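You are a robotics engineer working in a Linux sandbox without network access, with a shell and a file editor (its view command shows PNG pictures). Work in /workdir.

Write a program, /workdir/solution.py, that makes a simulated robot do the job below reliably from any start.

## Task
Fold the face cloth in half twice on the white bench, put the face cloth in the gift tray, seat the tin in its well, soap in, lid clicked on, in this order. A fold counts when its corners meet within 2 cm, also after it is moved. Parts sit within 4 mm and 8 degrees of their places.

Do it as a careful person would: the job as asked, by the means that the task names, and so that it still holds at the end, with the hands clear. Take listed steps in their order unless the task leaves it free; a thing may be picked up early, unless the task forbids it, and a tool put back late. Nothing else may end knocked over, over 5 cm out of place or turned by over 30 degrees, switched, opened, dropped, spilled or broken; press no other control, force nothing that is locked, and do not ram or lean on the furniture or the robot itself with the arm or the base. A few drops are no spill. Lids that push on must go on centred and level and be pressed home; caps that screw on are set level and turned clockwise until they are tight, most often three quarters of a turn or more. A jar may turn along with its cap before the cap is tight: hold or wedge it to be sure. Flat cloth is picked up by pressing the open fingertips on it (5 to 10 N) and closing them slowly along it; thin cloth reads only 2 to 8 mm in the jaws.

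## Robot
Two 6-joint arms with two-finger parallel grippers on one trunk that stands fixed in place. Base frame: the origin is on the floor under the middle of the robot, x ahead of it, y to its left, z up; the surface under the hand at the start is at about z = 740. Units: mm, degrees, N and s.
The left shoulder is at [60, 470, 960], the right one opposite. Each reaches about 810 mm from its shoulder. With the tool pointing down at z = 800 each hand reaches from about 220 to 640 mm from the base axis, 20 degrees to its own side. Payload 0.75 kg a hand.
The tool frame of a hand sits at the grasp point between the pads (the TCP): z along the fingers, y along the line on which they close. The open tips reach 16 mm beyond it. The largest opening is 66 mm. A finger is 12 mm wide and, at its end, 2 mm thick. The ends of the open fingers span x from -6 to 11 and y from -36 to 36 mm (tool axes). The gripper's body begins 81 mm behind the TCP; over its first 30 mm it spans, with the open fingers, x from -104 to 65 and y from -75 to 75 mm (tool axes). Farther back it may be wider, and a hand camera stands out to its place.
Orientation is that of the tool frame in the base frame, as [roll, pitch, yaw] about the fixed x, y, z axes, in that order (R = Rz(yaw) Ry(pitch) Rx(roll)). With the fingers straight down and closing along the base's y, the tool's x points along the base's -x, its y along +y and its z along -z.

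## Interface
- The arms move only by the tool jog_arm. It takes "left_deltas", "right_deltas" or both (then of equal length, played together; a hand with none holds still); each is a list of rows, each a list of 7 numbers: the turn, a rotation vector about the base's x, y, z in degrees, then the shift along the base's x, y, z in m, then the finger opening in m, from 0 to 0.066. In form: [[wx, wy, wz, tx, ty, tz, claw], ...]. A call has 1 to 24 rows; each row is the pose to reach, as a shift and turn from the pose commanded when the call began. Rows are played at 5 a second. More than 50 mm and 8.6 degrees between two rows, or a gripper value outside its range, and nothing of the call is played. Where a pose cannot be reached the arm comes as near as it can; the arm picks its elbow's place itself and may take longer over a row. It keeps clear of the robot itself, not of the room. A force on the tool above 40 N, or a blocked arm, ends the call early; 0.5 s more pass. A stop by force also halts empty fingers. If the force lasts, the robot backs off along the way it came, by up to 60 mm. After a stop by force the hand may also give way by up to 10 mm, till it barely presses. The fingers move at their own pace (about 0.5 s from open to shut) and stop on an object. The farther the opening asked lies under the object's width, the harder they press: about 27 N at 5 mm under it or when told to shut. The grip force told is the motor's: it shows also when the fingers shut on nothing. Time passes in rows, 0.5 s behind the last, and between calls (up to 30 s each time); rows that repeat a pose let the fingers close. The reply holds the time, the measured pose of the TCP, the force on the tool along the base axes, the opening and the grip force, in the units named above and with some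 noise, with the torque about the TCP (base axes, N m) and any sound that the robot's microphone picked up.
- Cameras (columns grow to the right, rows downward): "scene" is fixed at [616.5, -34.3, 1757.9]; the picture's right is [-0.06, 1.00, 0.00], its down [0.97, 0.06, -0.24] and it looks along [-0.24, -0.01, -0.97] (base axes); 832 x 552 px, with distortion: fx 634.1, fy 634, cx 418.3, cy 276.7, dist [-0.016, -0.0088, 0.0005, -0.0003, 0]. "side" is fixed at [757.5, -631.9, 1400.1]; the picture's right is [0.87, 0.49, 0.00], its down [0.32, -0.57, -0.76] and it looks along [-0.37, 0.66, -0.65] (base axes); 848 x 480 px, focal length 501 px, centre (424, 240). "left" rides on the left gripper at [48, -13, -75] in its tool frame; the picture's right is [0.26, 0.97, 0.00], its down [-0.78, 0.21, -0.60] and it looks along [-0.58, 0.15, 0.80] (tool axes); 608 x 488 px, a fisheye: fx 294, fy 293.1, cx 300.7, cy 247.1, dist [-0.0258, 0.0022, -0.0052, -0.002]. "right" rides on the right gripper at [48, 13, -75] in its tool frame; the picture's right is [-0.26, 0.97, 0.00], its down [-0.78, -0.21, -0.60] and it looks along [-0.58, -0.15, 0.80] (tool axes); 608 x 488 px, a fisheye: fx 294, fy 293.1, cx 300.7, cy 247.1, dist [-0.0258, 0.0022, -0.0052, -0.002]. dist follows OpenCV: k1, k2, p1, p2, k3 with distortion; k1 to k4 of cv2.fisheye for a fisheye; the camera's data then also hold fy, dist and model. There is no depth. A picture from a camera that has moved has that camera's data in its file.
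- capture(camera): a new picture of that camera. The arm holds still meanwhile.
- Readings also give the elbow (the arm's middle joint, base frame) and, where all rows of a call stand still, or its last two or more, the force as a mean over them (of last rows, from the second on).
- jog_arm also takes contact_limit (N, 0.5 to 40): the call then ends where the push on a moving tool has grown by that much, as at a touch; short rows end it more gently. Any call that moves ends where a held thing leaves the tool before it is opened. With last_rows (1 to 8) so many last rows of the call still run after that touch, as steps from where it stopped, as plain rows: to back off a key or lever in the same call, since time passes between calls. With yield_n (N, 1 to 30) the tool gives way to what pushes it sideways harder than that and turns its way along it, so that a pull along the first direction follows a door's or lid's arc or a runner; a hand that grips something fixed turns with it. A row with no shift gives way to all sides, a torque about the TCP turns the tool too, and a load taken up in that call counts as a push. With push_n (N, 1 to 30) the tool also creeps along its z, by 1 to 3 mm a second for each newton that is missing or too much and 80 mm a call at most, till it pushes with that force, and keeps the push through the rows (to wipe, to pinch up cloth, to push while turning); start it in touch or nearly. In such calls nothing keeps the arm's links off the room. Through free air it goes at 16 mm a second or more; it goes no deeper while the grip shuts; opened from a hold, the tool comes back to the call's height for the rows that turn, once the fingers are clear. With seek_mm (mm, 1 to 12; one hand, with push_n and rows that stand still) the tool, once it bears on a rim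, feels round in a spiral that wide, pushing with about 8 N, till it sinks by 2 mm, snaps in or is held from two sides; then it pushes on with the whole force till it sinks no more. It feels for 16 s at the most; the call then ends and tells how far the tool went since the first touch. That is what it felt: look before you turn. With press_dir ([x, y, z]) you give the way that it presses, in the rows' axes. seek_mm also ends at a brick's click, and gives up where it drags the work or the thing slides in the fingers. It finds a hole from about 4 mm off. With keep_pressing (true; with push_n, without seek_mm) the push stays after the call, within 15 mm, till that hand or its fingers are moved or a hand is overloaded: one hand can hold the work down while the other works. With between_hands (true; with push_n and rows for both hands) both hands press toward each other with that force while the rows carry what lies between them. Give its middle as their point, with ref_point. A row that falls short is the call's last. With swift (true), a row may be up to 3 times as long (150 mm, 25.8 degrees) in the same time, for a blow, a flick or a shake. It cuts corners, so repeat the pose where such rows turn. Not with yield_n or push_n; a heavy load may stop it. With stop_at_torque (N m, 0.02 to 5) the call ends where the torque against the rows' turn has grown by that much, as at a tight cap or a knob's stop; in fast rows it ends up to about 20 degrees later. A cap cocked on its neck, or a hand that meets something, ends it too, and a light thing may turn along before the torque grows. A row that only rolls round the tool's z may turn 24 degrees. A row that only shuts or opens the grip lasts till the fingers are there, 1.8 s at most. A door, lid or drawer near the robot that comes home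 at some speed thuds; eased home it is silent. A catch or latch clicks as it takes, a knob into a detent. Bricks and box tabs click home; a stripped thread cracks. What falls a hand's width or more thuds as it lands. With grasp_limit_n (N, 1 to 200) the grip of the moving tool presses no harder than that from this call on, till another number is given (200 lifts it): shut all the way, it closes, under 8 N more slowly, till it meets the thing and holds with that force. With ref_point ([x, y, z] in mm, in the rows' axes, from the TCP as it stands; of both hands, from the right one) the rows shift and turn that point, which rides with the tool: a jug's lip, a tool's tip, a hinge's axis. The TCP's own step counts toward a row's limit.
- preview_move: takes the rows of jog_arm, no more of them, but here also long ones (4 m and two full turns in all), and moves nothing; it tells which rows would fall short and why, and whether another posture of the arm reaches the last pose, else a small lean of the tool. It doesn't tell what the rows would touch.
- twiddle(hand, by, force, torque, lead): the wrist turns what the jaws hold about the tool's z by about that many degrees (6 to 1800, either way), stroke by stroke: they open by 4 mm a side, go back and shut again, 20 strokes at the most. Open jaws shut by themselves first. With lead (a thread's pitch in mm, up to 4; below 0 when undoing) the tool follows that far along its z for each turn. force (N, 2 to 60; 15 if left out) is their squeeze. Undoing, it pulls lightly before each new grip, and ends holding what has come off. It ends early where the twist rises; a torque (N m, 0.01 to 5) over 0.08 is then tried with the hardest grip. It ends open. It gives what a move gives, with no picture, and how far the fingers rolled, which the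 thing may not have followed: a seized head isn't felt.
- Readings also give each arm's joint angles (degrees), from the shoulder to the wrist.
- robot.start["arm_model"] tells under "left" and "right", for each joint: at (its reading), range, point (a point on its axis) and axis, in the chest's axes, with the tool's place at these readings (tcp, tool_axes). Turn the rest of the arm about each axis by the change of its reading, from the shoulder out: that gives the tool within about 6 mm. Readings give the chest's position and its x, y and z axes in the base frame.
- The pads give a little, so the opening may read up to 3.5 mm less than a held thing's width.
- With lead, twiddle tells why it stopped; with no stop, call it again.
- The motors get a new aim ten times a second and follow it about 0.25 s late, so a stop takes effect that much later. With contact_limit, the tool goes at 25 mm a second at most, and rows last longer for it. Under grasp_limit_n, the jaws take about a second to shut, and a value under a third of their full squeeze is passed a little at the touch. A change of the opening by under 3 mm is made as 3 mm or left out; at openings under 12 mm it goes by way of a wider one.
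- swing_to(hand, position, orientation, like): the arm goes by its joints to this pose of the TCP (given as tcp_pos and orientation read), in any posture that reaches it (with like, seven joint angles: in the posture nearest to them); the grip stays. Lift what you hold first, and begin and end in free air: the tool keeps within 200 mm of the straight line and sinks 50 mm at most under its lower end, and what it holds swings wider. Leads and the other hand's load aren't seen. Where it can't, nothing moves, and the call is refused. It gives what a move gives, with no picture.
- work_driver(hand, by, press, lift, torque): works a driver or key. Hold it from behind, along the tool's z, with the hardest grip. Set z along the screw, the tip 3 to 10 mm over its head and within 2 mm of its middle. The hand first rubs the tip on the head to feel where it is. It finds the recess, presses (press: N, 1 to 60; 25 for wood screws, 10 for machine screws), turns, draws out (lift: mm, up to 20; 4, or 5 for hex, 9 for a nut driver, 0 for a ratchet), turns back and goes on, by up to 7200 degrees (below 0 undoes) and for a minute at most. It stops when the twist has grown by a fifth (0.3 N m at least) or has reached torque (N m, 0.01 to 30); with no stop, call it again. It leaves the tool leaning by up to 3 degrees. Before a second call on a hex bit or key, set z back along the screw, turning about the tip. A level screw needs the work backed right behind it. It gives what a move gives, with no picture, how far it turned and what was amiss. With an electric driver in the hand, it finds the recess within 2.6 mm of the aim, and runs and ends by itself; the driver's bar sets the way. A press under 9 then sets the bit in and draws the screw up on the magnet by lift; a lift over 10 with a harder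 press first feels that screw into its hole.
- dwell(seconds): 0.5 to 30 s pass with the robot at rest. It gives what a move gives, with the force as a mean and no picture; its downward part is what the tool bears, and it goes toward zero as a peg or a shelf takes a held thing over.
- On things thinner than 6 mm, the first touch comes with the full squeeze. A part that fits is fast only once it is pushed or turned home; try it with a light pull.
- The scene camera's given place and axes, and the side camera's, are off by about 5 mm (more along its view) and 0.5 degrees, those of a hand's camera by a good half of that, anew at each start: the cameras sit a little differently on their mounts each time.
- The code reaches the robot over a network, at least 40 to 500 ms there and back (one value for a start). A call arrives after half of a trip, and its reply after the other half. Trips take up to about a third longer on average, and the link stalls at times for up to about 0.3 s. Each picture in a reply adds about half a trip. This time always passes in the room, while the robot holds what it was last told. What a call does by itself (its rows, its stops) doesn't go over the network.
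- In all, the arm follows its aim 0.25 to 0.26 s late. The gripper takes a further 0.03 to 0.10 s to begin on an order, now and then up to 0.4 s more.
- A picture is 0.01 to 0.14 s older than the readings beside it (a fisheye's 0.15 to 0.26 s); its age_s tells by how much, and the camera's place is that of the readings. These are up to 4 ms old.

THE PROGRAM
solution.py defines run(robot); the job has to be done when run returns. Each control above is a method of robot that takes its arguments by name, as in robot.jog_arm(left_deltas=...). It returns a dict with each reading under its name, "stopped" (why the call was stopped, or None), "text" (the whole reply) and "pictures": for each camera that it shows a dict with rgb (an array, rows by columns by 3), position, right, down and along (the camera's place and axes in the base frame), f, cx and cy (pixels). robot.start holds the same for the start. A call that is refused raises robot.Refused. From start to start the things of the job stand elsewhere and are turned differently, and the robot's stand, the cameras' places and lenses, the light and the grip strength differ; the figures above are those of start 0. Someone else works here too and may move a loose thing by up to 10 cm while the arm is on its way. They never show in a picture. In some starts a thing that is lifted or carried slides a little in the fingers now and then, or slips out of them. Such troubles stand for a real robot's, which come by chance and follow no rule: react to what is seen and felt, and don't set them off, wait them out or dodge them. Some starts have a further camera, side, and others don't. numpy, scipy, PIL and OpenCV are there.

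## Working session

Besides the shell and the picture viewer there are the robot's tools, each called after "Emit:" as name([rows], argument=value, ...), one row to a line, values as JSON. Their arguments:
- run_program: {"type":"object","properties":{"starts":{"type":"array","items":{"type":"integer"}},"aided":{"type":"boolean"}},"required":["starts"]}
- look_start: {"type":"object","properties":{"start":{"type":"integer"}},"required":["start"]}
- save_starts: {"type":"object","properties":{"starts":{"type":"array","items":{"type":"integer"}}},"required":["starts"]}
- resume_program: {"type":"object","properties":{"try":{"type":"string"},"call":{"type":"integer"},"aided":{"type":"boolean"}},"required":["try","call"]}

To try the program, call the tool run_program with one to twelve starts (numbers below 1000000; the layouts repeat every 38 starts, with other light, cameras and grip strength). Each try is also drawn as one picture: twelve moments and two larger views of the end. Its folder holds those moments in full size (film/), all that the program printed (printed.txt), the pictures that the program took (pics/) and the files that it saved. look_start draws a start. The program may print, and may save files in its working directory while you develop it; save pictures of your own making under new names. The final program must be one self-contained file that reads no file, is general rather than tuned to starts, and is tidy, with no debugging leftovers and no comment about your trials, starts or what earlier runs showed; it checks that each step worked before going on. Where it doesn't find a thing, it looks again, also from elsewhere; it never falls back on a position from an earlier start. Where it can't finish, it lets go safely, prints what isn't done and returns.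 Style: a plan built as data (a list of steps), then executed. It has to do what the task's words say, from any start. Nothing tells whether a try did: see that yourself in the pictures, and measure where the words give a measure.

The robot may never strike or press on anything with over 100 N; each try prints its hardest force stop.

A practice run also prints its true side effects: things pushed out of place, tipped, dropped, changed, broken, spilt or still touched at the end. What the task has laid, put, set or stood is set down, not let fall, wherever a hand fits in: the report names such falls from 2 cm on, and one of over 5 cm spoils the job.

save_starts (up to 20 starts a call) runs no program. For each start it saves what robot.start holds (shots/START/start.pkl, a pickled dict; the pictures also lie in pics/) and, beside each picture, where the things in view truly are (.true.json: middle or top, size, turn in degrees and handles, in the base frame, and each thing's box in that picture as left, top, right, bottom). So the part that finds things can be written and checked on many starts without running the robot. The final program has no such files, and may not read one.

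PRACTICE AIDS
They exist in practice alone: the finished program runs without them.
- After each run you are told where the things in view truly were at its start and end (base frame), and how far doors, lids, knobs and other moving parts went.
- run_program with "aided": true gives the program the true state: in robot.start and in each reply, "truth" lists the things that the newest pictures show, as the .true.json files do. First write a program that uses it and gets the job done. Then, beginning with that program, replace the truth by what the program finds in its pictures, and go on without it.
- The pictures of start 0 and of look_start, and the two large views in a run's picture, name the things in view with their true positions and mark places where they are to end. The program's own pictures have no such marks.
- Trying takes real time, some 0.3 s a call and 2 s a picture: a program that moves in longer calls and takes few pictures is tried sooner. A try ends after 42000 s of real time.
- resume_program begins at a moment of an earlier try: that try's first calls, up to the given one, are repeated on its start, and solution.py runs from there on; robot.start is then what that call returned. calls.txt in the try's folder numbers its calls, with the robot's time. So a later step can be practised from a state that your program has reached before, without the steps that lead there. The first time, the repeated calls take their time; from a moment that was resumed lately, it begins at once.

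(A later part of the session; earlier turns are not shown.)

View /workdir/dev/img/sheet0.png

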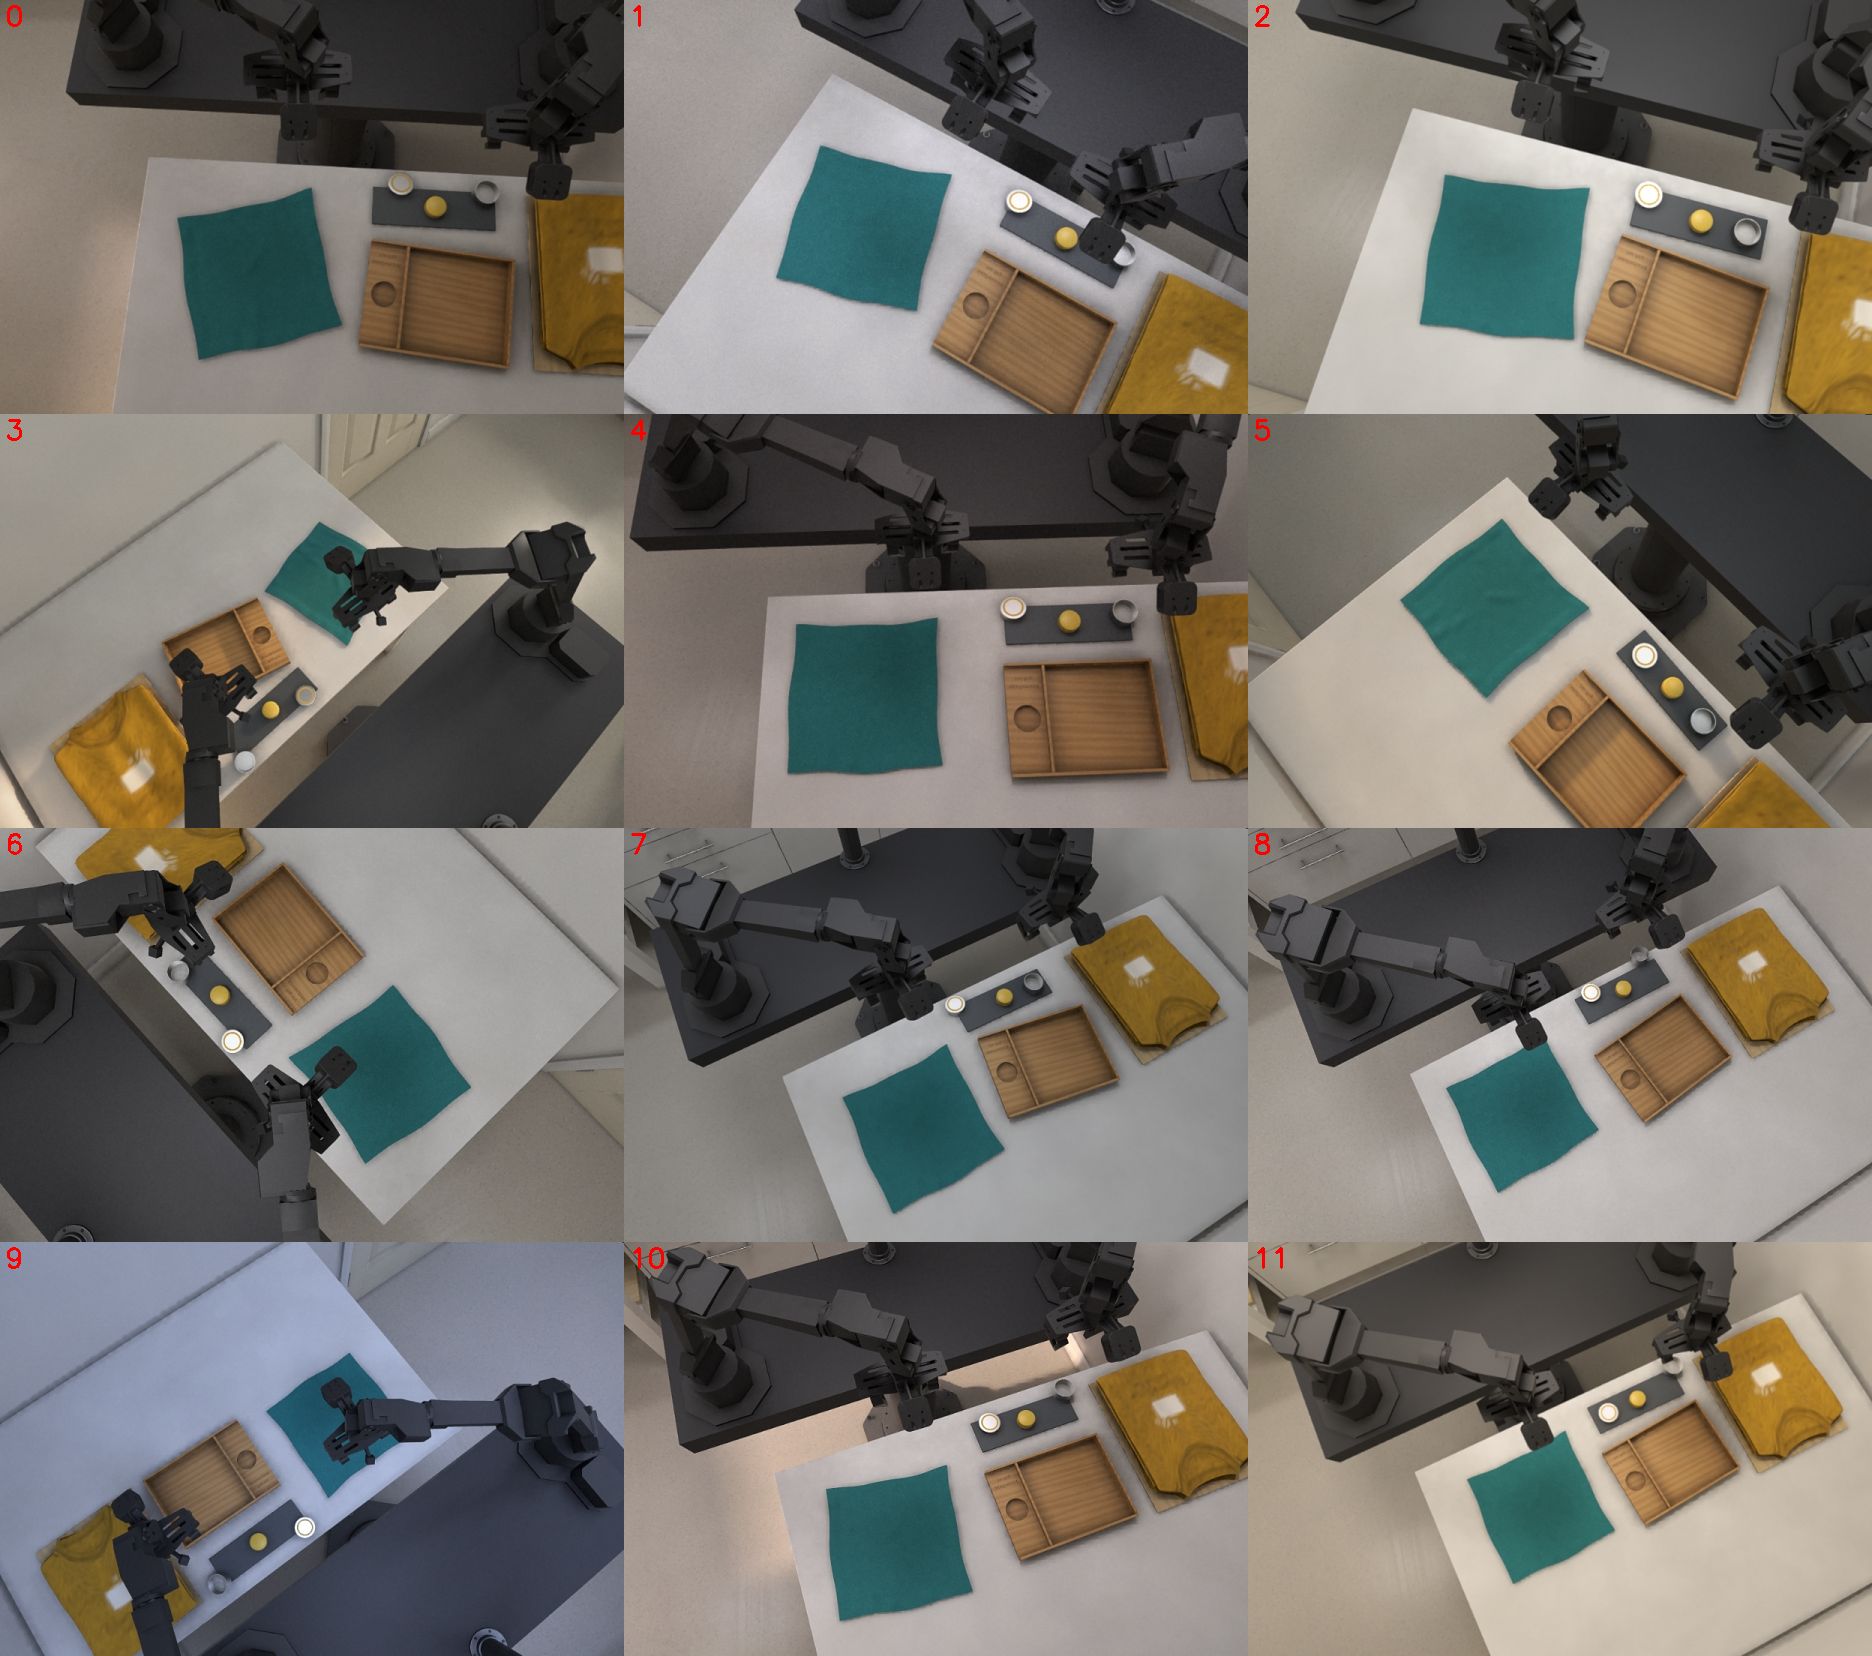

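View /workdir/dev/img/sheet12.png

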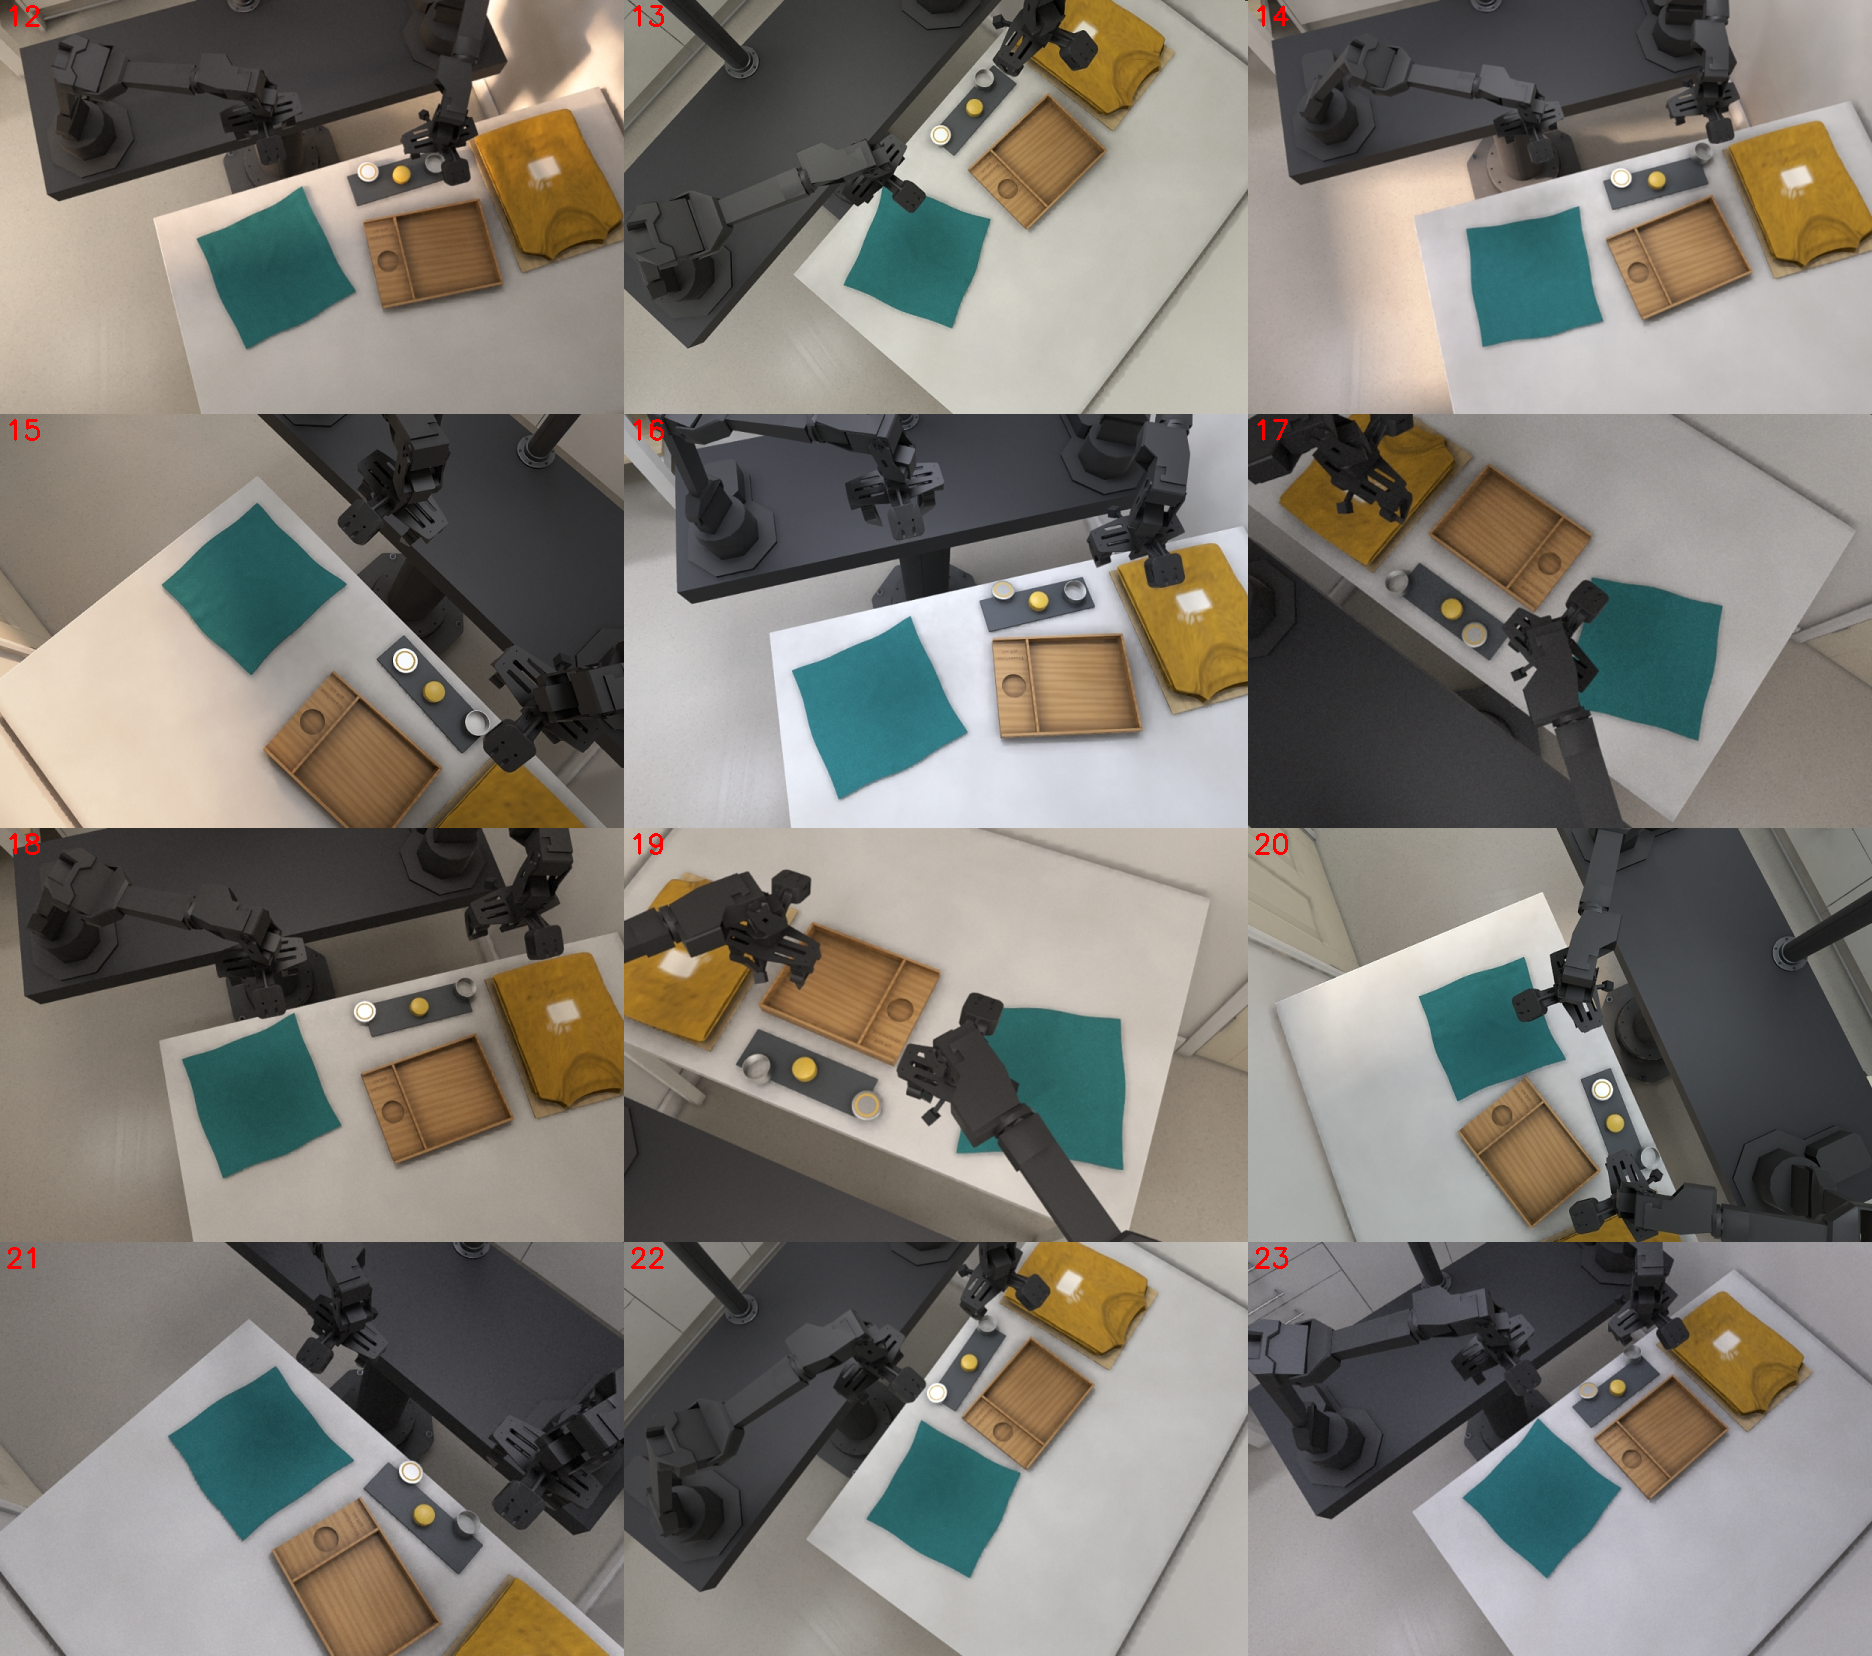

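```bash
cd /workdir; cat > dev/tab.py <<'E'
import pickle,json,numpy as np
for i in range(38):
    s=pickle.load(open(f'shots/{i}/start.pkl','rb'))
    T={}
    for c in s['pictures']:
        for th in json.load(open(f'shots/{i}/pics/000_{c}.true.json'))['things']:
            T[(th['name'],'top' in th)]=th
    f=lambda v:'%4d %4d'%(v[0],v[1])
    cl=T['face cloth',False]; c=np.array(cl['corners']); d=c[3]-c[0]
    tr=T['gift tray',False]; tin=T['soap tin',False]; lid=T['soap tin lid',False]; so=T['round soap',False]; b=T['white bench',True]
    print('%2d'%i,'S' if 'side' in s['pictures'] else '-', 'bench',f(b['top']),b['top'][2],'cl',f(cl['centre']),'%4.0f'%np.degrees(np.arctan2(d[1],d[0])),'xmax %d ymax %d'%(c[:,0].max(),c[:,1].max()),'tray',f(tr['centre']),'%4d'%tr['yaw'],'tin',f(tin['centre']),tin['tilt'],'soap',f(so['centre']),'lid',f(lid['centre']),lid['tilt'],'cam',s['pictures']['scene']['position'].round(),s['pictures']['scene']['f'])
E
python3 dev/tab.py; python3 -c "
import cv2,scipy,numpy,PIL;print(cv2.__version__,scipy.__version__,numpy.__version__)
import matplotlib"
```

```text
 0 S bench  680  190 740.0 cl  528 -172   15 xmax 712 ymax 15 tray  569  210  -95 tin  330  313 0 soap  366  205 lid  318  130 10 cam [ 616.  -34. 1758.] 634.1
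 1 S bench  630  140 740.0 cl  504 -229   16 xmax 689 ymax -41 tray  532  169  -90 tin  289  269 0 soap  316  155 lid  293   33 11 cam [ 618.    8. 1753.] 640.3
 2 S bench  680  290 740.0 cl  535  -55    9 xmax 706 ymax 119 tray  557  300  -95 tin  366  395 0 soap  366  305 lid  340  192 0 cam [ 626.   92. 1763.] 682.5
 3 S bench  680  190 740.0 cl  547 -192   13 xmax 726 ymax -10 tray  575  197 -105 tin  311  336 10 soap  366  205 lid  332  109 0 cam [ 210.  186. 1747.] 483.2
 4 S bench  680  290 740.0 cl  502 -126   -0 xmax 652 ymax 29 tray  564  311  -90 tin  352  421 0 soap  366  305 lid  331  190 11 cam [ 680.   14. 1748.] 662.9
 5 S bench  730  290 740.0 cl  569 -114   -0 xmax 718 ymax 41 tray  623  290  -88 tin  409  383 0 soap  404  293 lid  399  203 0 cam [ 646.  205. 1748.] 616.2
 6 S bench  680  190 740.0 cl  519 -187   83 xmax 684 ymax -12 tray  577  199  -94 tin  333  311 0 soap  366  205 lid  315  105 10 cam [ 390.  -96. 1775.] 589.8
 7 S bench  680  190 740.0 cl  561 -174   -0 xmax 710 ymax -19 tray  564  191  -99 tin  363  273 0 soap  361  183 lid  316   55 8 cam [ 693. -197. 1713.] 518.3
 8 S bench  680  190 740.0 cl  515 -216    1 xmax 668 ymax -59 tray  569  191  -83 tin  286  289 12 soap  351  195 lid  317  109 0 cam [ 606. -148. 1748.] 491.8
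 9 S bench  630  290 740.0 cl  456  -69   -1 xmax 604 ymax 87 tray  519  318  -91 tin  289  445 13 soap  316  305 lid  274  185 9 cam [ 260.  164. 1803.] 518.8
10 S bench  680  190 740.0 cl  541 -204   82 xmax 707 ymax -27 tray  573  202  -90 tin  324  330 0 soap  366  205 lid  343  114 0 cam [ 690. -150. 1724.] 542.9
11 S bench  680  190 740.0 cl  516 -167    0 xmax 667 ymax -12 tray  558  207  -86 tin  325  339 0 soap  366  205 lid  366  115 0 cam [ 568. -118. 1762.] 500.0
12 S bench  680  240 740.0 cl  496 -126    9 xmax 668 ymax 49 tray  580  259  -96 tin  366  345 0 soap  366  255 lid  332  175 0 cam [ 711.  -91. 2096.] 722.0
13 S bench  630  290 740.0 cl  450  -85   18 xmax 639 ymax 107 tray  534  308  -96 tin  283  389 0 soap  313  313 lid  292  196 0 cam [ 483.  -46. 1786.] 517.4
14 S bench  730  290 740.0 cl  570  -78   86 xmax 727 ymax 89 tray  623  292  -83 tin  375  446 12 soap  416  305 lid  383  217 0 cam [ 833.  -69. 2093.] 722.0
15 S bench  680  190 740.0 cl  480 -226    2 xmax 636 ymax -66 tray  575  211  -85 tin  332  336 0 soap  349  231 lid  347  141 0 cam [ 615.  132. 1749.] 605.5
16 S bench  680  190 740.0 cl  510 -221   12 xmax 687 ymax -41 tray  572  195 -102 tin  366  295 0 soap  366  205 lid  317  132 10 cam [ 733. -134. 1708.] 573.1
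17 S bench  630  140 740.0 cl  486 -248   22 xmax 681 ymax -51 tray  530  156  -90 tin  291  289 0 soap  316  155 lid  300   79 0 cam [ 256. -190. 1775.] 624.5
18 S bench  730  290 740.0 cl  524 -122    8 xmax 694 ymax 52 tray  634  289  -85 tin  391  443 0 soap  410  316 lid  388  181 9 cam [ 664.  -22. 1771.] 567.1
19 S bench  680  190 740.0 cl  516 -221   15 xmax 700 ymax -34 tray  550  207  -92 tin  325  294 0 soap  359  213 lid  340   73 11 cam [ 119. -170. 1734.] 722.0
20 S bench  680  190 740.0 cl  559 -143   89 xmax 709 ymax 17 tray  584  192  -74 tin  312  326 13 soap  355  216 lid  351  126 0 cam [ 431.   63. 1777.] 525.5
21 S bench  680  340 740.0 cl  504  -21   82 xmax 671 ymax 157 tray  573  342 -105 tin  313  427 13 soap  361  349 lid  306  267 9 cam [ 647.  302. 1748.] 625.8
22 S bench  680  240 740.0 cl  517  -96    6 xmax 681 ymax 72 tray  555  247  -95 tin  339  369 0 soap  361  247 lid  337  126 11 cam [ 542. -163. 1748.] 509.5
23 S bench  680  190 740.0 cl  467 -146    9 xmax 638 ymax 28 tray  546  213  -90 tin  311  321 10 soap  364  214 lid  316  144 11 cam [ 643. -230. 1724.] 497.8
24 S bench  680  240 740.0 cl  525 -134   22 xmax 719 ymax 63 tray  544  242  -87 tin  318  389 13 soap  366  255 lid  352  175 0 cam [ 225.  228. 1758.] 477.4
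25 S bench  680  190 740.0 cl  550 -177   24 xmax 747 ymax 22 tray  561  201  -92 tin  333  354 9 soap  366  205 lid  318  123 10 cam [ 624.  -32. 1763.] 653.4
26 S bench  680  290 740.0 cl  521  -64    1 xmax 673 ymax 92 tray  567  288  -91 tin  337  445 0 soap  355  335 lid  335  206 11 cam [ 500.  128. 1797.] 585.2
27 S bench  680  190 740.0 cl  471 -132    2 xmax 628 ymax 28 tray  538  220  -89 tin  314  293 11 soap  366  205 lid  346  118 0 cam [ 631.   39. 2121.] 722.0
28 S bench  680  240 740.0 cl  498 -128   21 xmax 692 ymax 67 tray  561  247  -97 tin  313  328 11 soap  366  255 lid  366  165 0 cam [ 215.  166. 1748.] 505.5
29 S bench  680  190 740.0 cl  501 -223   15 xmax 685 ymax -37 tray  566  204  -98 tin  301  266 10 soap  350  175 lid  344   85 0 cam [ 628. -170. 1744.] 496.8
30 S bench  630  340 740.0 cl  464   -2    5 xmax 626 ymax 164 tray  491  359  -89 tin  282  424 0 soap  316  355 lid  275  254 0 cam [ 512.  -14. 1785.] 544.0
31 S bench  630  240 740.0 cl  434 -138   85 xmax 594 ymax 33 tray  516  243  -93 tin  284  339 0 soap  307  265 lid  301  175 0 cam [  68.  167. 1720.] 522.1
32 S bench  680  290 740.0 cl  486 -108   10 xmax 660 ymax 69 tray  587  315  -91 tin  312  419 10 soap  366  305 lid  344  152 8 cam [ 702.  -21. 1745.] 622.2
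33 S bench  680  290 740.0 cl  501  -93    3 xmax 660 ymax 69 tray  564  294  -86 tin  341  411 0 soap  348  309 lid  343  219 0 cam [ 503.    6. 1781.] 565.1
34 S bench  680  190 740.0 cl  495 -196   14 xmax 676 ymax -12 tray  557  209  -95 tin  348  319 0 soap  366  205 lid  335   85 10 cam [ 664.   -7. 1748.] 653.4
35 S bench  730  240 740.0 cl  539 -171   17 xmax 726 ymax 19 tray  605  247  -92 tin  355  372 8 soap  416  255 lid  380  107 7 cam [ 666. -213. 1720.] 507.3
36 S bench  680  190 740.0 cl  533 -148    6 xmax 698 ymax 21 tray  560  221  -88 tin  294  304 11 soap  356  215 lid  308   87 7 cam [ 703. -154. 1723.] 540.3
37 S bench  680  140 740.0 cl  532 -252    1 xmax 686 ymax -95 tray  571  144  -97 tin  346  227 0 soap  366  155 lid  333   16 8 cam [ 479.  -69. 1790.] 528.3
4.12.0 1.16.1 2.3.5Traceback (most recent call last):
  File "<string>", line 3, in <module>
    import matplotlib
ModuleNotFoundError: No module named 'matplotlib'
```

```bash
cd /workdir; cat > dev/zoom.py <<'E'
import pickle,json,cv2,numpy as np
rows=[]
for i in [2,4,9,15,19,21]:
    s=pickle.load(open(f'shots/{i}/start.pkl','rb'))
    r=[]
    for c in ['scene','left']:
      T={th['name']:th for th in json.load(open(f'shots/{i}/pics/000_{c}.true.json'))['things'] if 'box' in th}
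      for n in ['soap tin','round soap','soap tin lid']:
        if n not in T: r.append(np.zeros((240,240,3),np.uint8)); continue
        b=T[n]['box']; cx,cy=(b[0]+b[2])/2,(b[1]+b[3])/2
        im=cv2.getRectSubPix(np.ascontiguousarray(s['pictures'][c]['rgb'][:,:,::-1]),(70,70),(cx,cy))
        r.append(cv2.resize(im,(240,240),interpolation=cv2.INTER_CUBIC))
    rows.append(np.hstack(r))
cv2.imwrite('dev/img/z.png',np.vstack(rows))
E
python3 dev/zoom.py
```

```text
(no output)
```

View /workdir/dev/img/z.png

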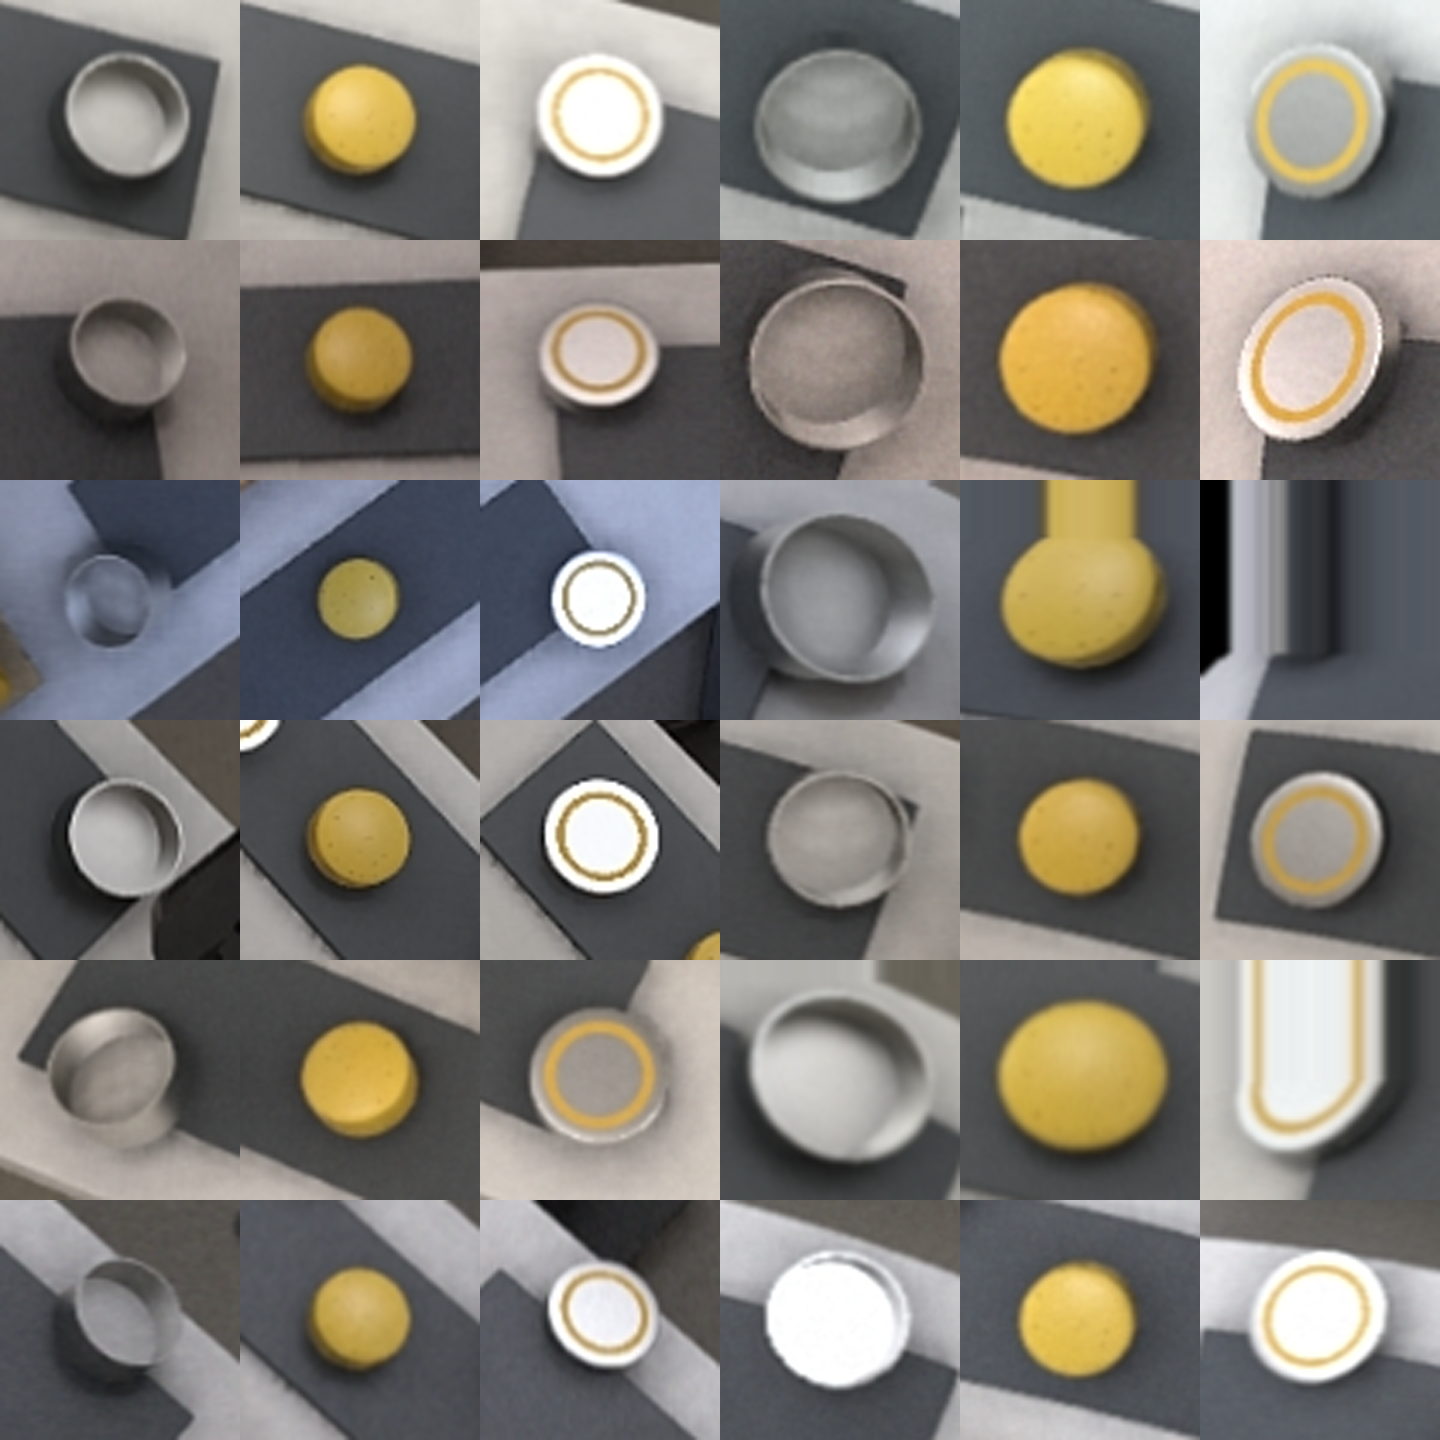

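```bash
cd /workdir; cat > dev/lib0.py <<'E'
import numpy as np, cv2, pickle, time, json
from scipy.spatial.transform import Rotation as Rot, Slerp
np.set_printoptions(precision=1,suppress=True,linewidth=200)
SH={'left':np.array([60,470,960.]),'right':np.array([60,-470,960.])}
def down(yaw=0,tilt=0,az=None):
    """tool down; yaw about z; tilt leans the fingertips toward azimuth az (default: yaw)"""
    R=Rot.from_euler('z',yaw,degrees=True)*Rot.from_euler('xyz',[180,0,180],degrees=True)
    a=np.radians(yaw if az is None else az)
    return Rot.from_rotvec(np.radians(tilt)*np.array([np.sin(a),-np.cos(a),0]))*R
class Rig:
    def __init__(s,robot):
        s.r=robot; s.last=robot.start; s.grip={h:robot.start[h+'_grip_width'] for h in SH}; s.n=0; s.log=[]
    def pos(s,h): return np.array(s.last[h+'_tcp_pos'],float)
    def rot(s,h): return Rot.from_euler('xyz',s.last[h+'_orientation'],degrees=True)
    def call(s,name,**k):
        t=time.time(); r=getattr(s.r,name)(**k); s.n+=1
        if 'time' in r: s.last=r
        s.log.append((name,k,r)); s.dt=time.time()-t
        return r
    def show(s,h,tag=''):
        r=s.last
        print(s.n,tag,'t',r['time'],h,r[h+'_tcp_pos'],r[h+'_orientation'],'F',r[h+'_force'],'g',r[h+'_grip_width'],r[h+'_finger_force'],r['stopped'],'%.1fs'%s.dt,list(r.get('pictures',{})))
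    def path(s,paths,step=40,ang=7,hold=0,**k):
        """paths: hand -> list of (pos,rot,grip) waypoints, from the measured pose"""
        n=len(next(iter(paths.values())))
        cur={h:(s.pos(h),s.rot(h),s.grip[h]) for h in paths}; org=dict(cur); rows={h:[] for h in paths}
        for i in range(n):
            tg={h:(np.array(paths[h][i][0],float) if paths[h][i][0] is not None else cur[h][0],paths[h][i][1] if paths[h][i][1] is not None else cur[h][1],paths[h][i][2] if paths[h][i][2] is not None else cur[h][2]) for h in paths}
            m=int(np.ceil(max([1e-6]+[max(np.linalg.norm(tg[h][0]-cur[h][0])/step,np.degrees((tg[h][1]*cur[h][1].inv()).magnitude())/ang) for h in paths])))
            for h in paths:
                dr=(tg[h][1]*cur[h][1].inv()).as_rotvec()
                for j in range(1,m+1):
                    u=j/m; rows[h].append((cur[h][0]+u*(tg[h][0]-cur[h][0]),Rot.from_rotvec(u*dr)*cur[h][1],cur[h][2]+u*(tg[h][2]-cur[h][2])))
            cur=tg
        for h in paths: rows[h]+= [rows[h][-1]]*hold
        N=len(next(iter(rows.values())))
        for a in range(0,N,24):
            kw={}
            for h in paths:
                kw[h+'_deltas']=[[*map(float,(R*org[h][1].inv()).as_rotvec(degrees=True)),*map(float,(p-org[h][0])/1000),float(np.clip(g,0,66)/1000)] for p,R,g in rows[h][a:a+24]]
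                org[h]=rows[h][a:a+24][-1]; s.grip[h]=org[h][2]
            r=s.call('jog_arm',**kw,**k)
            if r['stopped']: break
        return r
    def go(s,h,p=None,R=None,g=None,**k): return s.path({h:[(p,R,g)]},**k)
    def cap(s,c):
        r=s.call('capture',camera=c); return r['pictures'][c]
    def cloth(s):
        tr=s.last.get('truth')
        if isinstance(tr,dict): tr=tr['things']
        for t in tr or []:
            if t['name']=='face cloth': return t
    def save(s): pickle.dump(s.log,open('log.pkl','wb'))
E
cat > dev/e1.py <<'E'
def run(robot):
    g=Rig(robot)
    print(type(robot.start['truth']), str(robot.start['truth'])[:300])
    c=np.array(g.cloth()['own_corners']); ce=c.mean(0)
    k=c[1]; u=(ce-k)/np.linalg.norm(ce-k); p=k+u*40
    R=down(15)
    r=g.go('right',p+[0,0,100],R); g.show('right','above'); print(r['text']); print(r.keys())
    for i in range(3):
        g.go('right',p+[0,0,100],R); g.show('right','corr')
    g.cap('right'); g.show('right','cap')
    g.go('right',p+[0,0,40],R); g.show('right','low')
    g.cap('right'); g.cap('side')
    r=g.go('right',p+[0,0,0],R,step=5,contact_limit=4); g.show('right','touch'); print(r['text'])
    g.cap('right')
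    rows=[[0,0,0,0,0,0,0.066]]*4+[[0,0,0,0,0,0,x] for x in np.linspace(0.06,0,11)]+[[0,0,0,0,0,0,0]]*2
    r=g.call('jog_arm',right_deltas=rows,push_n=7); g.grip['right']=0; g.show('right','pinch'); print(r['text'])
    g.cap('right'); g.cap('side')
    g.go('right',g.pos('right')+[0,0,60],step=15); g.show('right','lift')
    g.cap('right'); g.cap('side'); print(g.cloth())
    g.go('right',g.pos('right')+[100,30,60],step=20); g.show('right','lift')
    g.cap('right'); g.cap('side'); print(g.cloth())
    g.go('right',[560,-320,770],step=20); g.show('right','lower')
    g.go('right',g=66); g.show('right','open')
    g.go('right',g.pos('right')+[0,0,100]); g.show('right','up')
    g.cap('right'); g.cap('side');g.cap('scene'); print(g.cloth())
    g.save()
E
cat dev/lib0.py dev/e1.py > solution.py
```

```text
(no output)
```

Emit:
run_program(starts=[0], aided=true)

```text
start 0: the program ran to its end; ended at 28 s after 25 calls; force stops 0; side effects: none; picture: runs/003_start0/film.png
truly, at the start (base frame, mm): face cloth middle [528.0, -172.0, 743.0], its own corners [[333.0, -66.0, 743.0], [420.0, -355.0, 743.0], [712.0, -274.0, 743.0], [626.0, 15.0, 743.0]], 100% lying open; white bench top [680.0, 190.0, 740.0], turned -90.0 degrees; gift tray top [572.0, 247.0, 745.0], turned -95.0 degrees; gift tray middle [569.0, 210.0, 754.0], turned -95.0 degrees; soap tin middle [330.0, 313.0, 760.0], turned -129.0 degrees; round soap middle [366.0, 205.0, 758.0], turned 90.0 degrees; soap tin lid middle [318.0, 130.0, 752.0], turned -172.0 degrees; tin board middle [366.0, 205.0, 743.0], turned -90.0 degrees; folded yellow t-shirt middle [504.0, 556.0, 775.0], turned -89.0 degrees
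truly, at the end (base frame, mm): face cloth middle [550.0, -192.0, 746.0], its own corners [[361.0, -158.0, 743.0], [570.0, -360.0, 743.0], [703.0, -288.0, 743.0], [611.0, 0.0, 743.0]], 79% lying open; white bench top [680.0, 190.0, 740.0], turned -90.0 degrees; gift tray top [572.0, 247.0, 745.0], turned -95.0 degrees; gift tray middle [569.0, 210.0, 754.0], turned -95.0 degrees; soap tin middle [330.0, 313.0, 760.0], turned -129.0 degrees; round soap middle [366.0, 205.0, 758.0], turned 90.0 degrees; soap tin lid middle [318.0, 130.0, 752.0], turned -172.0 degrees; tin board middle [366.0, 205.0, 743.0], turned -90.0 degrees; folded yellow t-shirt middle [504.0, 556.0, 775.0], turned -89.0 degrees
commanded pose now lies on the row's line, as far along as the tool got
11 pinch t 16.8 right [442.2, -316.4, 758.2] [179.8, 0.6, -164.5] F [-4.8, -1.9, 8.6] g 9.6 23.6 None 36.5s []
time: 16.8
left_tcp_pos: [331.4, 254.9, 1048.9]
left_orientation: [179.3, -1.1, 179.9]
left_force: [-0.8, -0.3, -0.4]
left_mean force: [-0.27, 0.13, -0.13]
left_ft_torque: [-0.01, -0.01, 0.02]
left_grip_width: 66.0
left_finger_force: 0.1
left_joint angles: [38.3, -1.6, 0.0, 94.1, 0.2, 88.8, 38.2]
left_elbow: [100.2, 438.1, 1262.0]
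right_tcp_pos: [442.2, -316.4, 758.2]
right_orientation: [179.8, 0.6, -164.5]
right_force: [-4.8, -1.9, 8.6]
right_mean force: [-2.79, -0.28, 9.22]
right_ft_torque: [0.07, -0.06, 0.08]
right_grip_width: 9.6
right_finger_force: 23.6
right_joint angles: [21.9, 32.3, 0.0, 106.0, 0.2, 41.1, 6.1]
right_elbow: [255.0, -392.0, 1182.0]
right joints allow a turn about the tool's z of: [170.0, -180.0]
chest position: [-0.0, 0.1, 960.0]
chest axes: [[1.0, 0.0, 0.0001], [0.0, 1.0, -0.0001], [-0.0001, 0.0001, 1.0]]
14 lift t 18.9 right [434.1, -319.8, 801.7] [-179.9, -1.7, -164.5] F [-0.8, 0.7, -3.9] g 8.3 19.5 None 11.6s []
{'name': 'face cloth', 'centre': [520.0, -187.0, 748.0], 'corners': [[327.0, -93.0, 743.0], [413.0, -338.0, 787.0], [699.0, -290.0, 743.0], [615.0, 1.0, 743.0]], 'top_z': 804.0, 'own_corners': [[327.0, -93.0, 743.0], [413.0, -338.0, 787.0], [699.0, -290.0, 743.0], [615.0, 1.0, 743.0]], 'lies_open': 0.97}
17 lift t 21.6 right [537.0, -286.5, 867.3] [179.9, -0.4, -164.5] F [-10.4, -3.2, 0.3] g 8.3 20.2 None 14.3s []
{'name': 'face cloth', 'centre': [545.0, -186.0, 761.0], 'corners': [[358.0, -156.0, 743.0], [569.0, -328.0, 767.0], [702.0, -288.0, 743.0], [611.0, 0.0, 743.0]], 'top_z': 869.0, 'own_corners': [[358.0, -156.0, 743.0], [516.0, -305.0, 852.0], [702.0, -288.0, 743.0], [611.0, 0.0, 743.0]], 'lies_open': 0.76}
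20 lower t 24.1 right [559.0, -319.9, 772.1] [179.9, -0.5, -164.5] F [-6.5, -1.9, 1.9] g 8.3 19.6 None 12.9s []
21 open t 25.2 right [559.6, -320.7, 771.0] [179.7, -0.7, -164.3] F [-10.3, -2.5, 2.7] g 65.8 0.0 None 6.8s []
22 up t 26.5 right [558.9, -320.8, 855.5] [179.8, -2.2, -164.4] F [0.0, 0.2, -3.4] g 65.8 0.1 None 6.2s []
{'name': 'face cloth', 'centre': [550.0, -192.0, 746.0], 'corners': [[361.0, -158.0, 743.0], [570.0, -360.0, 743.0], [703.0, -288.0, 743.0], [611.0, 0.0, 743.0]], 'top_z': 767.0, 'own_corners': [[361.0, -158.0, 743.0], [570.0, -360.0, 743.0], [703.0, -288.0, 743.0], [611.0, 0.0, 743.0]], 'lies_open': 0.79}
```

```bash
cd /workdir; ls runs/003_start0 runs/003_start0/*/; head -c 5000 runs/003_start0/printed.txt | cut -c1-400; cat runs/003_start0/calls.txt | cut -c1-200
```

```text
runs/003_start0:
calls.txt
film
film.png
log.pkl
pics
printed.txt
solution.py

runs/003_start0/film/:
00_0s.png
01_5s.png
02_5s.png
03_17s.png
04_17s.png
05_22s.png
06_22s.png
07_27s.png
08_27s.png
09_27s.png
10_27s.png
11_28s.png

runs/003_start0/pics/:
000_left.json
000_left.png
000_right.json
000_right.png
000_scene.json
000_scene.png
000_side.json
000_side.png
006_right.json
006_right.png
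008_right.json
008_right.png
009_side.json
009_side.png
011_right.json
011_right.png
014_right.json
014_right.png
015_side.json
015_side.png
017_right.json
017_right.png
018_side.json
018_side.png
020_right.json
020_right.png
022_side.json
022_side.png
026_right.json
026_right.png
027_side.json
027_side.png
029_scene.json
029_scene.png
<class 'list'> [{'name': 'face cloth', 'centre': [528.0, -172.0, 743.0], 'corners': [[333.0, -66.0, 743.0], [420.0, -355.0, 743.0], [712.0, -274.0, 743.0], [626.0, 15.0, 743.0]], 'top_z': 745.0, 'own_corners': [[333.0, -66.0, 743.0], [420.0, -355.0, 743.0], [712.0, -274.0, 743.0], [626.0, 15.0, 743.0]], 'lies_open
1 above t 2.7 right [435.0, -319.1, 848.3] [179.0, -0.1, -165.3] F [0.7, 1.5, 3.3] g 66.0 0.1 None 3.9s []
time: 2.7
left_tcp_pos: [331.4, 254.9, 1049.0]
left_orientation: [179.3, -1.0, 179.9]
left_force: [-0.4, 0.6, -0.5]
left_ft_torque: [-0.06, -0.1, -0.01]
left_grip_width: 66.0
left_finger_force: 0.0
left_joint angles: [38.4, -1.6, 0.0, 94.1, 0.1, 88.8, 38.2]
left_elbow: [100.2, 438.1, 1262.0]
right_tcp_pos: [435.0, -319.1, 848.3]
right_orientation: [179.0, -0.1, -165.3]
right_force: [0.7, 1.5, 3.3]
right_ft_torque: [-0.06, 0.05, -0.03]
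right_grip_width: 66.0
right_finger_force: 0.1
right_joint angles: [21.5, 20.1, 0.0, 105.1, 1.2, 54.8, 6.0]
right_elbow: [207.9, -412.0, 1220.9]
right joints allow a turn about the tool's z of: [170.0, -180.0]
chest position: [0.1, -0.0, 960.0]
chest axes: [[1.0, 0.0, 0.0], [0.0, 1.0, 0.0], [0.0, 0.0, 1.0]]
dict_keys(['stopped', 'text', 'time', 'left_tcp_pos', 'left_orientation', 'left_force', 'left_ft_torque', 'left_grip_width', 'left_finger_force', 'left_joint angles', 'left_elbow', 'right_tcp_pos', 'right_orientation', 'right_force', 'right_ft_torque', 'right_grip_width', 'right_finger_force', 'right_joint angles', 'right_elbow', "right joints allow a turn about the tool's z of", 'chest position',
2 corr t 3.6 right [436.0, -321.2, 839.6] [179.8, -0.4, -164.7] F [-3.8, -2.2, 1.3] g 66.0 0.1 None 1.2s []
3 corr t 4.5 right [439.5, -321.5, 841.7] [-179.8, -0.2, -165.0] F [-6.0, -2.8, 0.6] g 66.0 0.2 None 1.2s []
4 corr t 5.4 right [439.6, -321.5, 841.9] [-179.8, -0.2, -165.1] F [-4.1, -2.1, 0.0] g 66.0 0.1 None 1.2s []
5 cap t 5.4 right [439.6, -321.5, 841.9] [-179.8, -0.2, -165.1] F [-4.1, -2.1, 0.0] g 66.0 0.1 None 1.4s []
6 low t 6.8 right [444.3, -318.6, 790.6] [179.8, 0.8, -165.2] F [1.6, -0.1, 3.0] g 66.0 0.0 None 1.9s []
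9 touch t 9.9 right [441.8, -319.3, 757.8] [179.8, 0.4, -165.0] F [1.9, 0.8, 1.8] g 65.8 0.0 stopped in row 9 (right hand): the force on the tool changed by as much as was asked; the commanded pose now lies on the row's line, as far along as the tool got 7.3s []
time: 9.9
left_tcp_pos: [331.4, 254.9, 1048.9]
left_orientation: [179.3, -1.1, 179.9]
left_force: [-0.4, 0.5, -0.2]
left_ft_torque: [-0.02, -0.06, 0.01]
left_grip_width: 66.0
left_finger_force: 0.1
left_joint angles: [38.3, -1.6, 0.0, 94.1, 0.1, 88.8, 38.2]
left_elbow: [100.2, 438.1, 1262.0]
right_tcp_pos: [441.8, -319.3, 757.8]
right_orientation: [179.8, 0.4, -165.0]
right_force: [1.9, 0.8, 1.8]
right_ft_torque: [0.15, -0.01, -0.01]
right_grip_width: 65.8
right_finger_force: 0.0
right_joint angles: [21.5, 32.2, 0.0, 106.3, 0.3, 41.1, 6.2]
right_elbow: [256.0, -393.0, 1181.9]
right joints allow a turn about the tool's z of: [170.0, -180.0]
chest position: [-0.0, -0.0, 960.0]
chest axes: [[1.0, 0.0, 0.0001], [0.0, 1.0, 0.0], [-0.0001, 0.0, 1.0]]
stopped in row 9 (right hand): the force on the tool changed by as much as was asked; the commanded pose now lies on the row's line, as far along as the tool got
11 pinch t 16.8 right [442.2, -316.4, 758.2] [179.8, 0.6, -164.5] F [-4.8, -1.9, 8.6] g 9.6 23.6 None 36.5s []
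time: 16.8
left_tcp_pos: [331.4, 254.9, 1048.9]
left_orientation: [179.3, -1.1, 179.9]
left_force: [-0.8, -0.3, -0.4]
left_mean force: [-0.27, 0.13, -0.13]
left_ft_torque: [-0.01, -0.01, 0.02]
left_grip_width: 66.0
left_finger_force: 0.1
left_joint angles: [38.3, -1.6, 0.0, 94.1, 0.2, 88.8, 38.2]
left_elbow: [100.2, 438.1, 1262.0]
right_tcp_pos: [442.2, -316.4, 758.2]
right_orientation: [179.8, 0.6, -164.5]
right_force: [-4.8, -1.9, 8.6]
right_mean force: [-2.79, -0.28, 9.22]
right_ft_torque: [0.07, -0.06, 0.08]
right_grip_width: 9.6
right_finger_force: 23.6
right_joint angles: [21.9, 32.3, 0.0, 106.0, 0.2, 41.1, 6.1]
right_elbow: [255.0, -392.0, 1182.0]
right joints allow a turn about the tool's z of: [170.0, -180.0]
chest position: [-0.0, 0.1, 960.0]
chest axes: [[1.0, 0.0, 0.0001], [0.0, 1.0, -0.0001], [-0.0001, 0.0001, 1.0]]
14 lift t 18.9 right [434.1, -319.8, 801.7] [-179.9, -1.7, -164.5] F [-0.8, 0.7, -3.9] g 8.3 19.5 None 11.6s []
{'name': 'face cloth', 'centre': [520.0, -187.0, 748.0], 'corners': [[327.0, -93.0, 743.0], [413.0, -338.0, 787.0], [699.0, -290.0, 743.0], [615.0, 1.0, 743.0]], 'top_z': 804.0, 'own_corners': [[327.0, -93.0, 743.0], [413.0, -338.0, 787.0], [699.0, -290.0, 743.0], [615.0, 1.0, 743.0]], 'lies_open': 0.97}
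17 lift t 21.6 right [537.0, -286.5, 867.3] [179.9, -0.4, -164.5] F [-10.4, -3.2, 0.3] g 8.3 20.2 None 14.3s []
{'name': 'face cloth', 'centre': [545.0, -186.0, 761.0], 'corners': [[358.0, -156.0, 743.0], [569.0, -328.0, 767.0], [702.0, -288.0, 743.0], [611.0, 0.0, 743.0]], 'top_z': 869.0, 'own_corners
1 2.7 s jog_arm
2 3.6 s jog_arm
3 4.5 s jog_arm
4 5.4 s jog_arm
5 5.6 s capture
6 6.8 s jog_arm
7 7.0 s capture
8 7.3 s capture
9 9.9 s jog_arm
10 10.1 s capture
11 16.8 s jog_arm
12 16.9 s capture
13 17.2 s capture
14 18.9 s jog_arm
15 19.1 s capture
16 19.4 s capture
17 21.6 s jog_arm
18 21.8 s capture
19 22.1 s capture
20 24.1 s jog_arm
21 25.2 s jog_arm
22 26.5 s jog_arm
23 26.7 s capture
24 27.0 s capture
25 27.3 s capture
```

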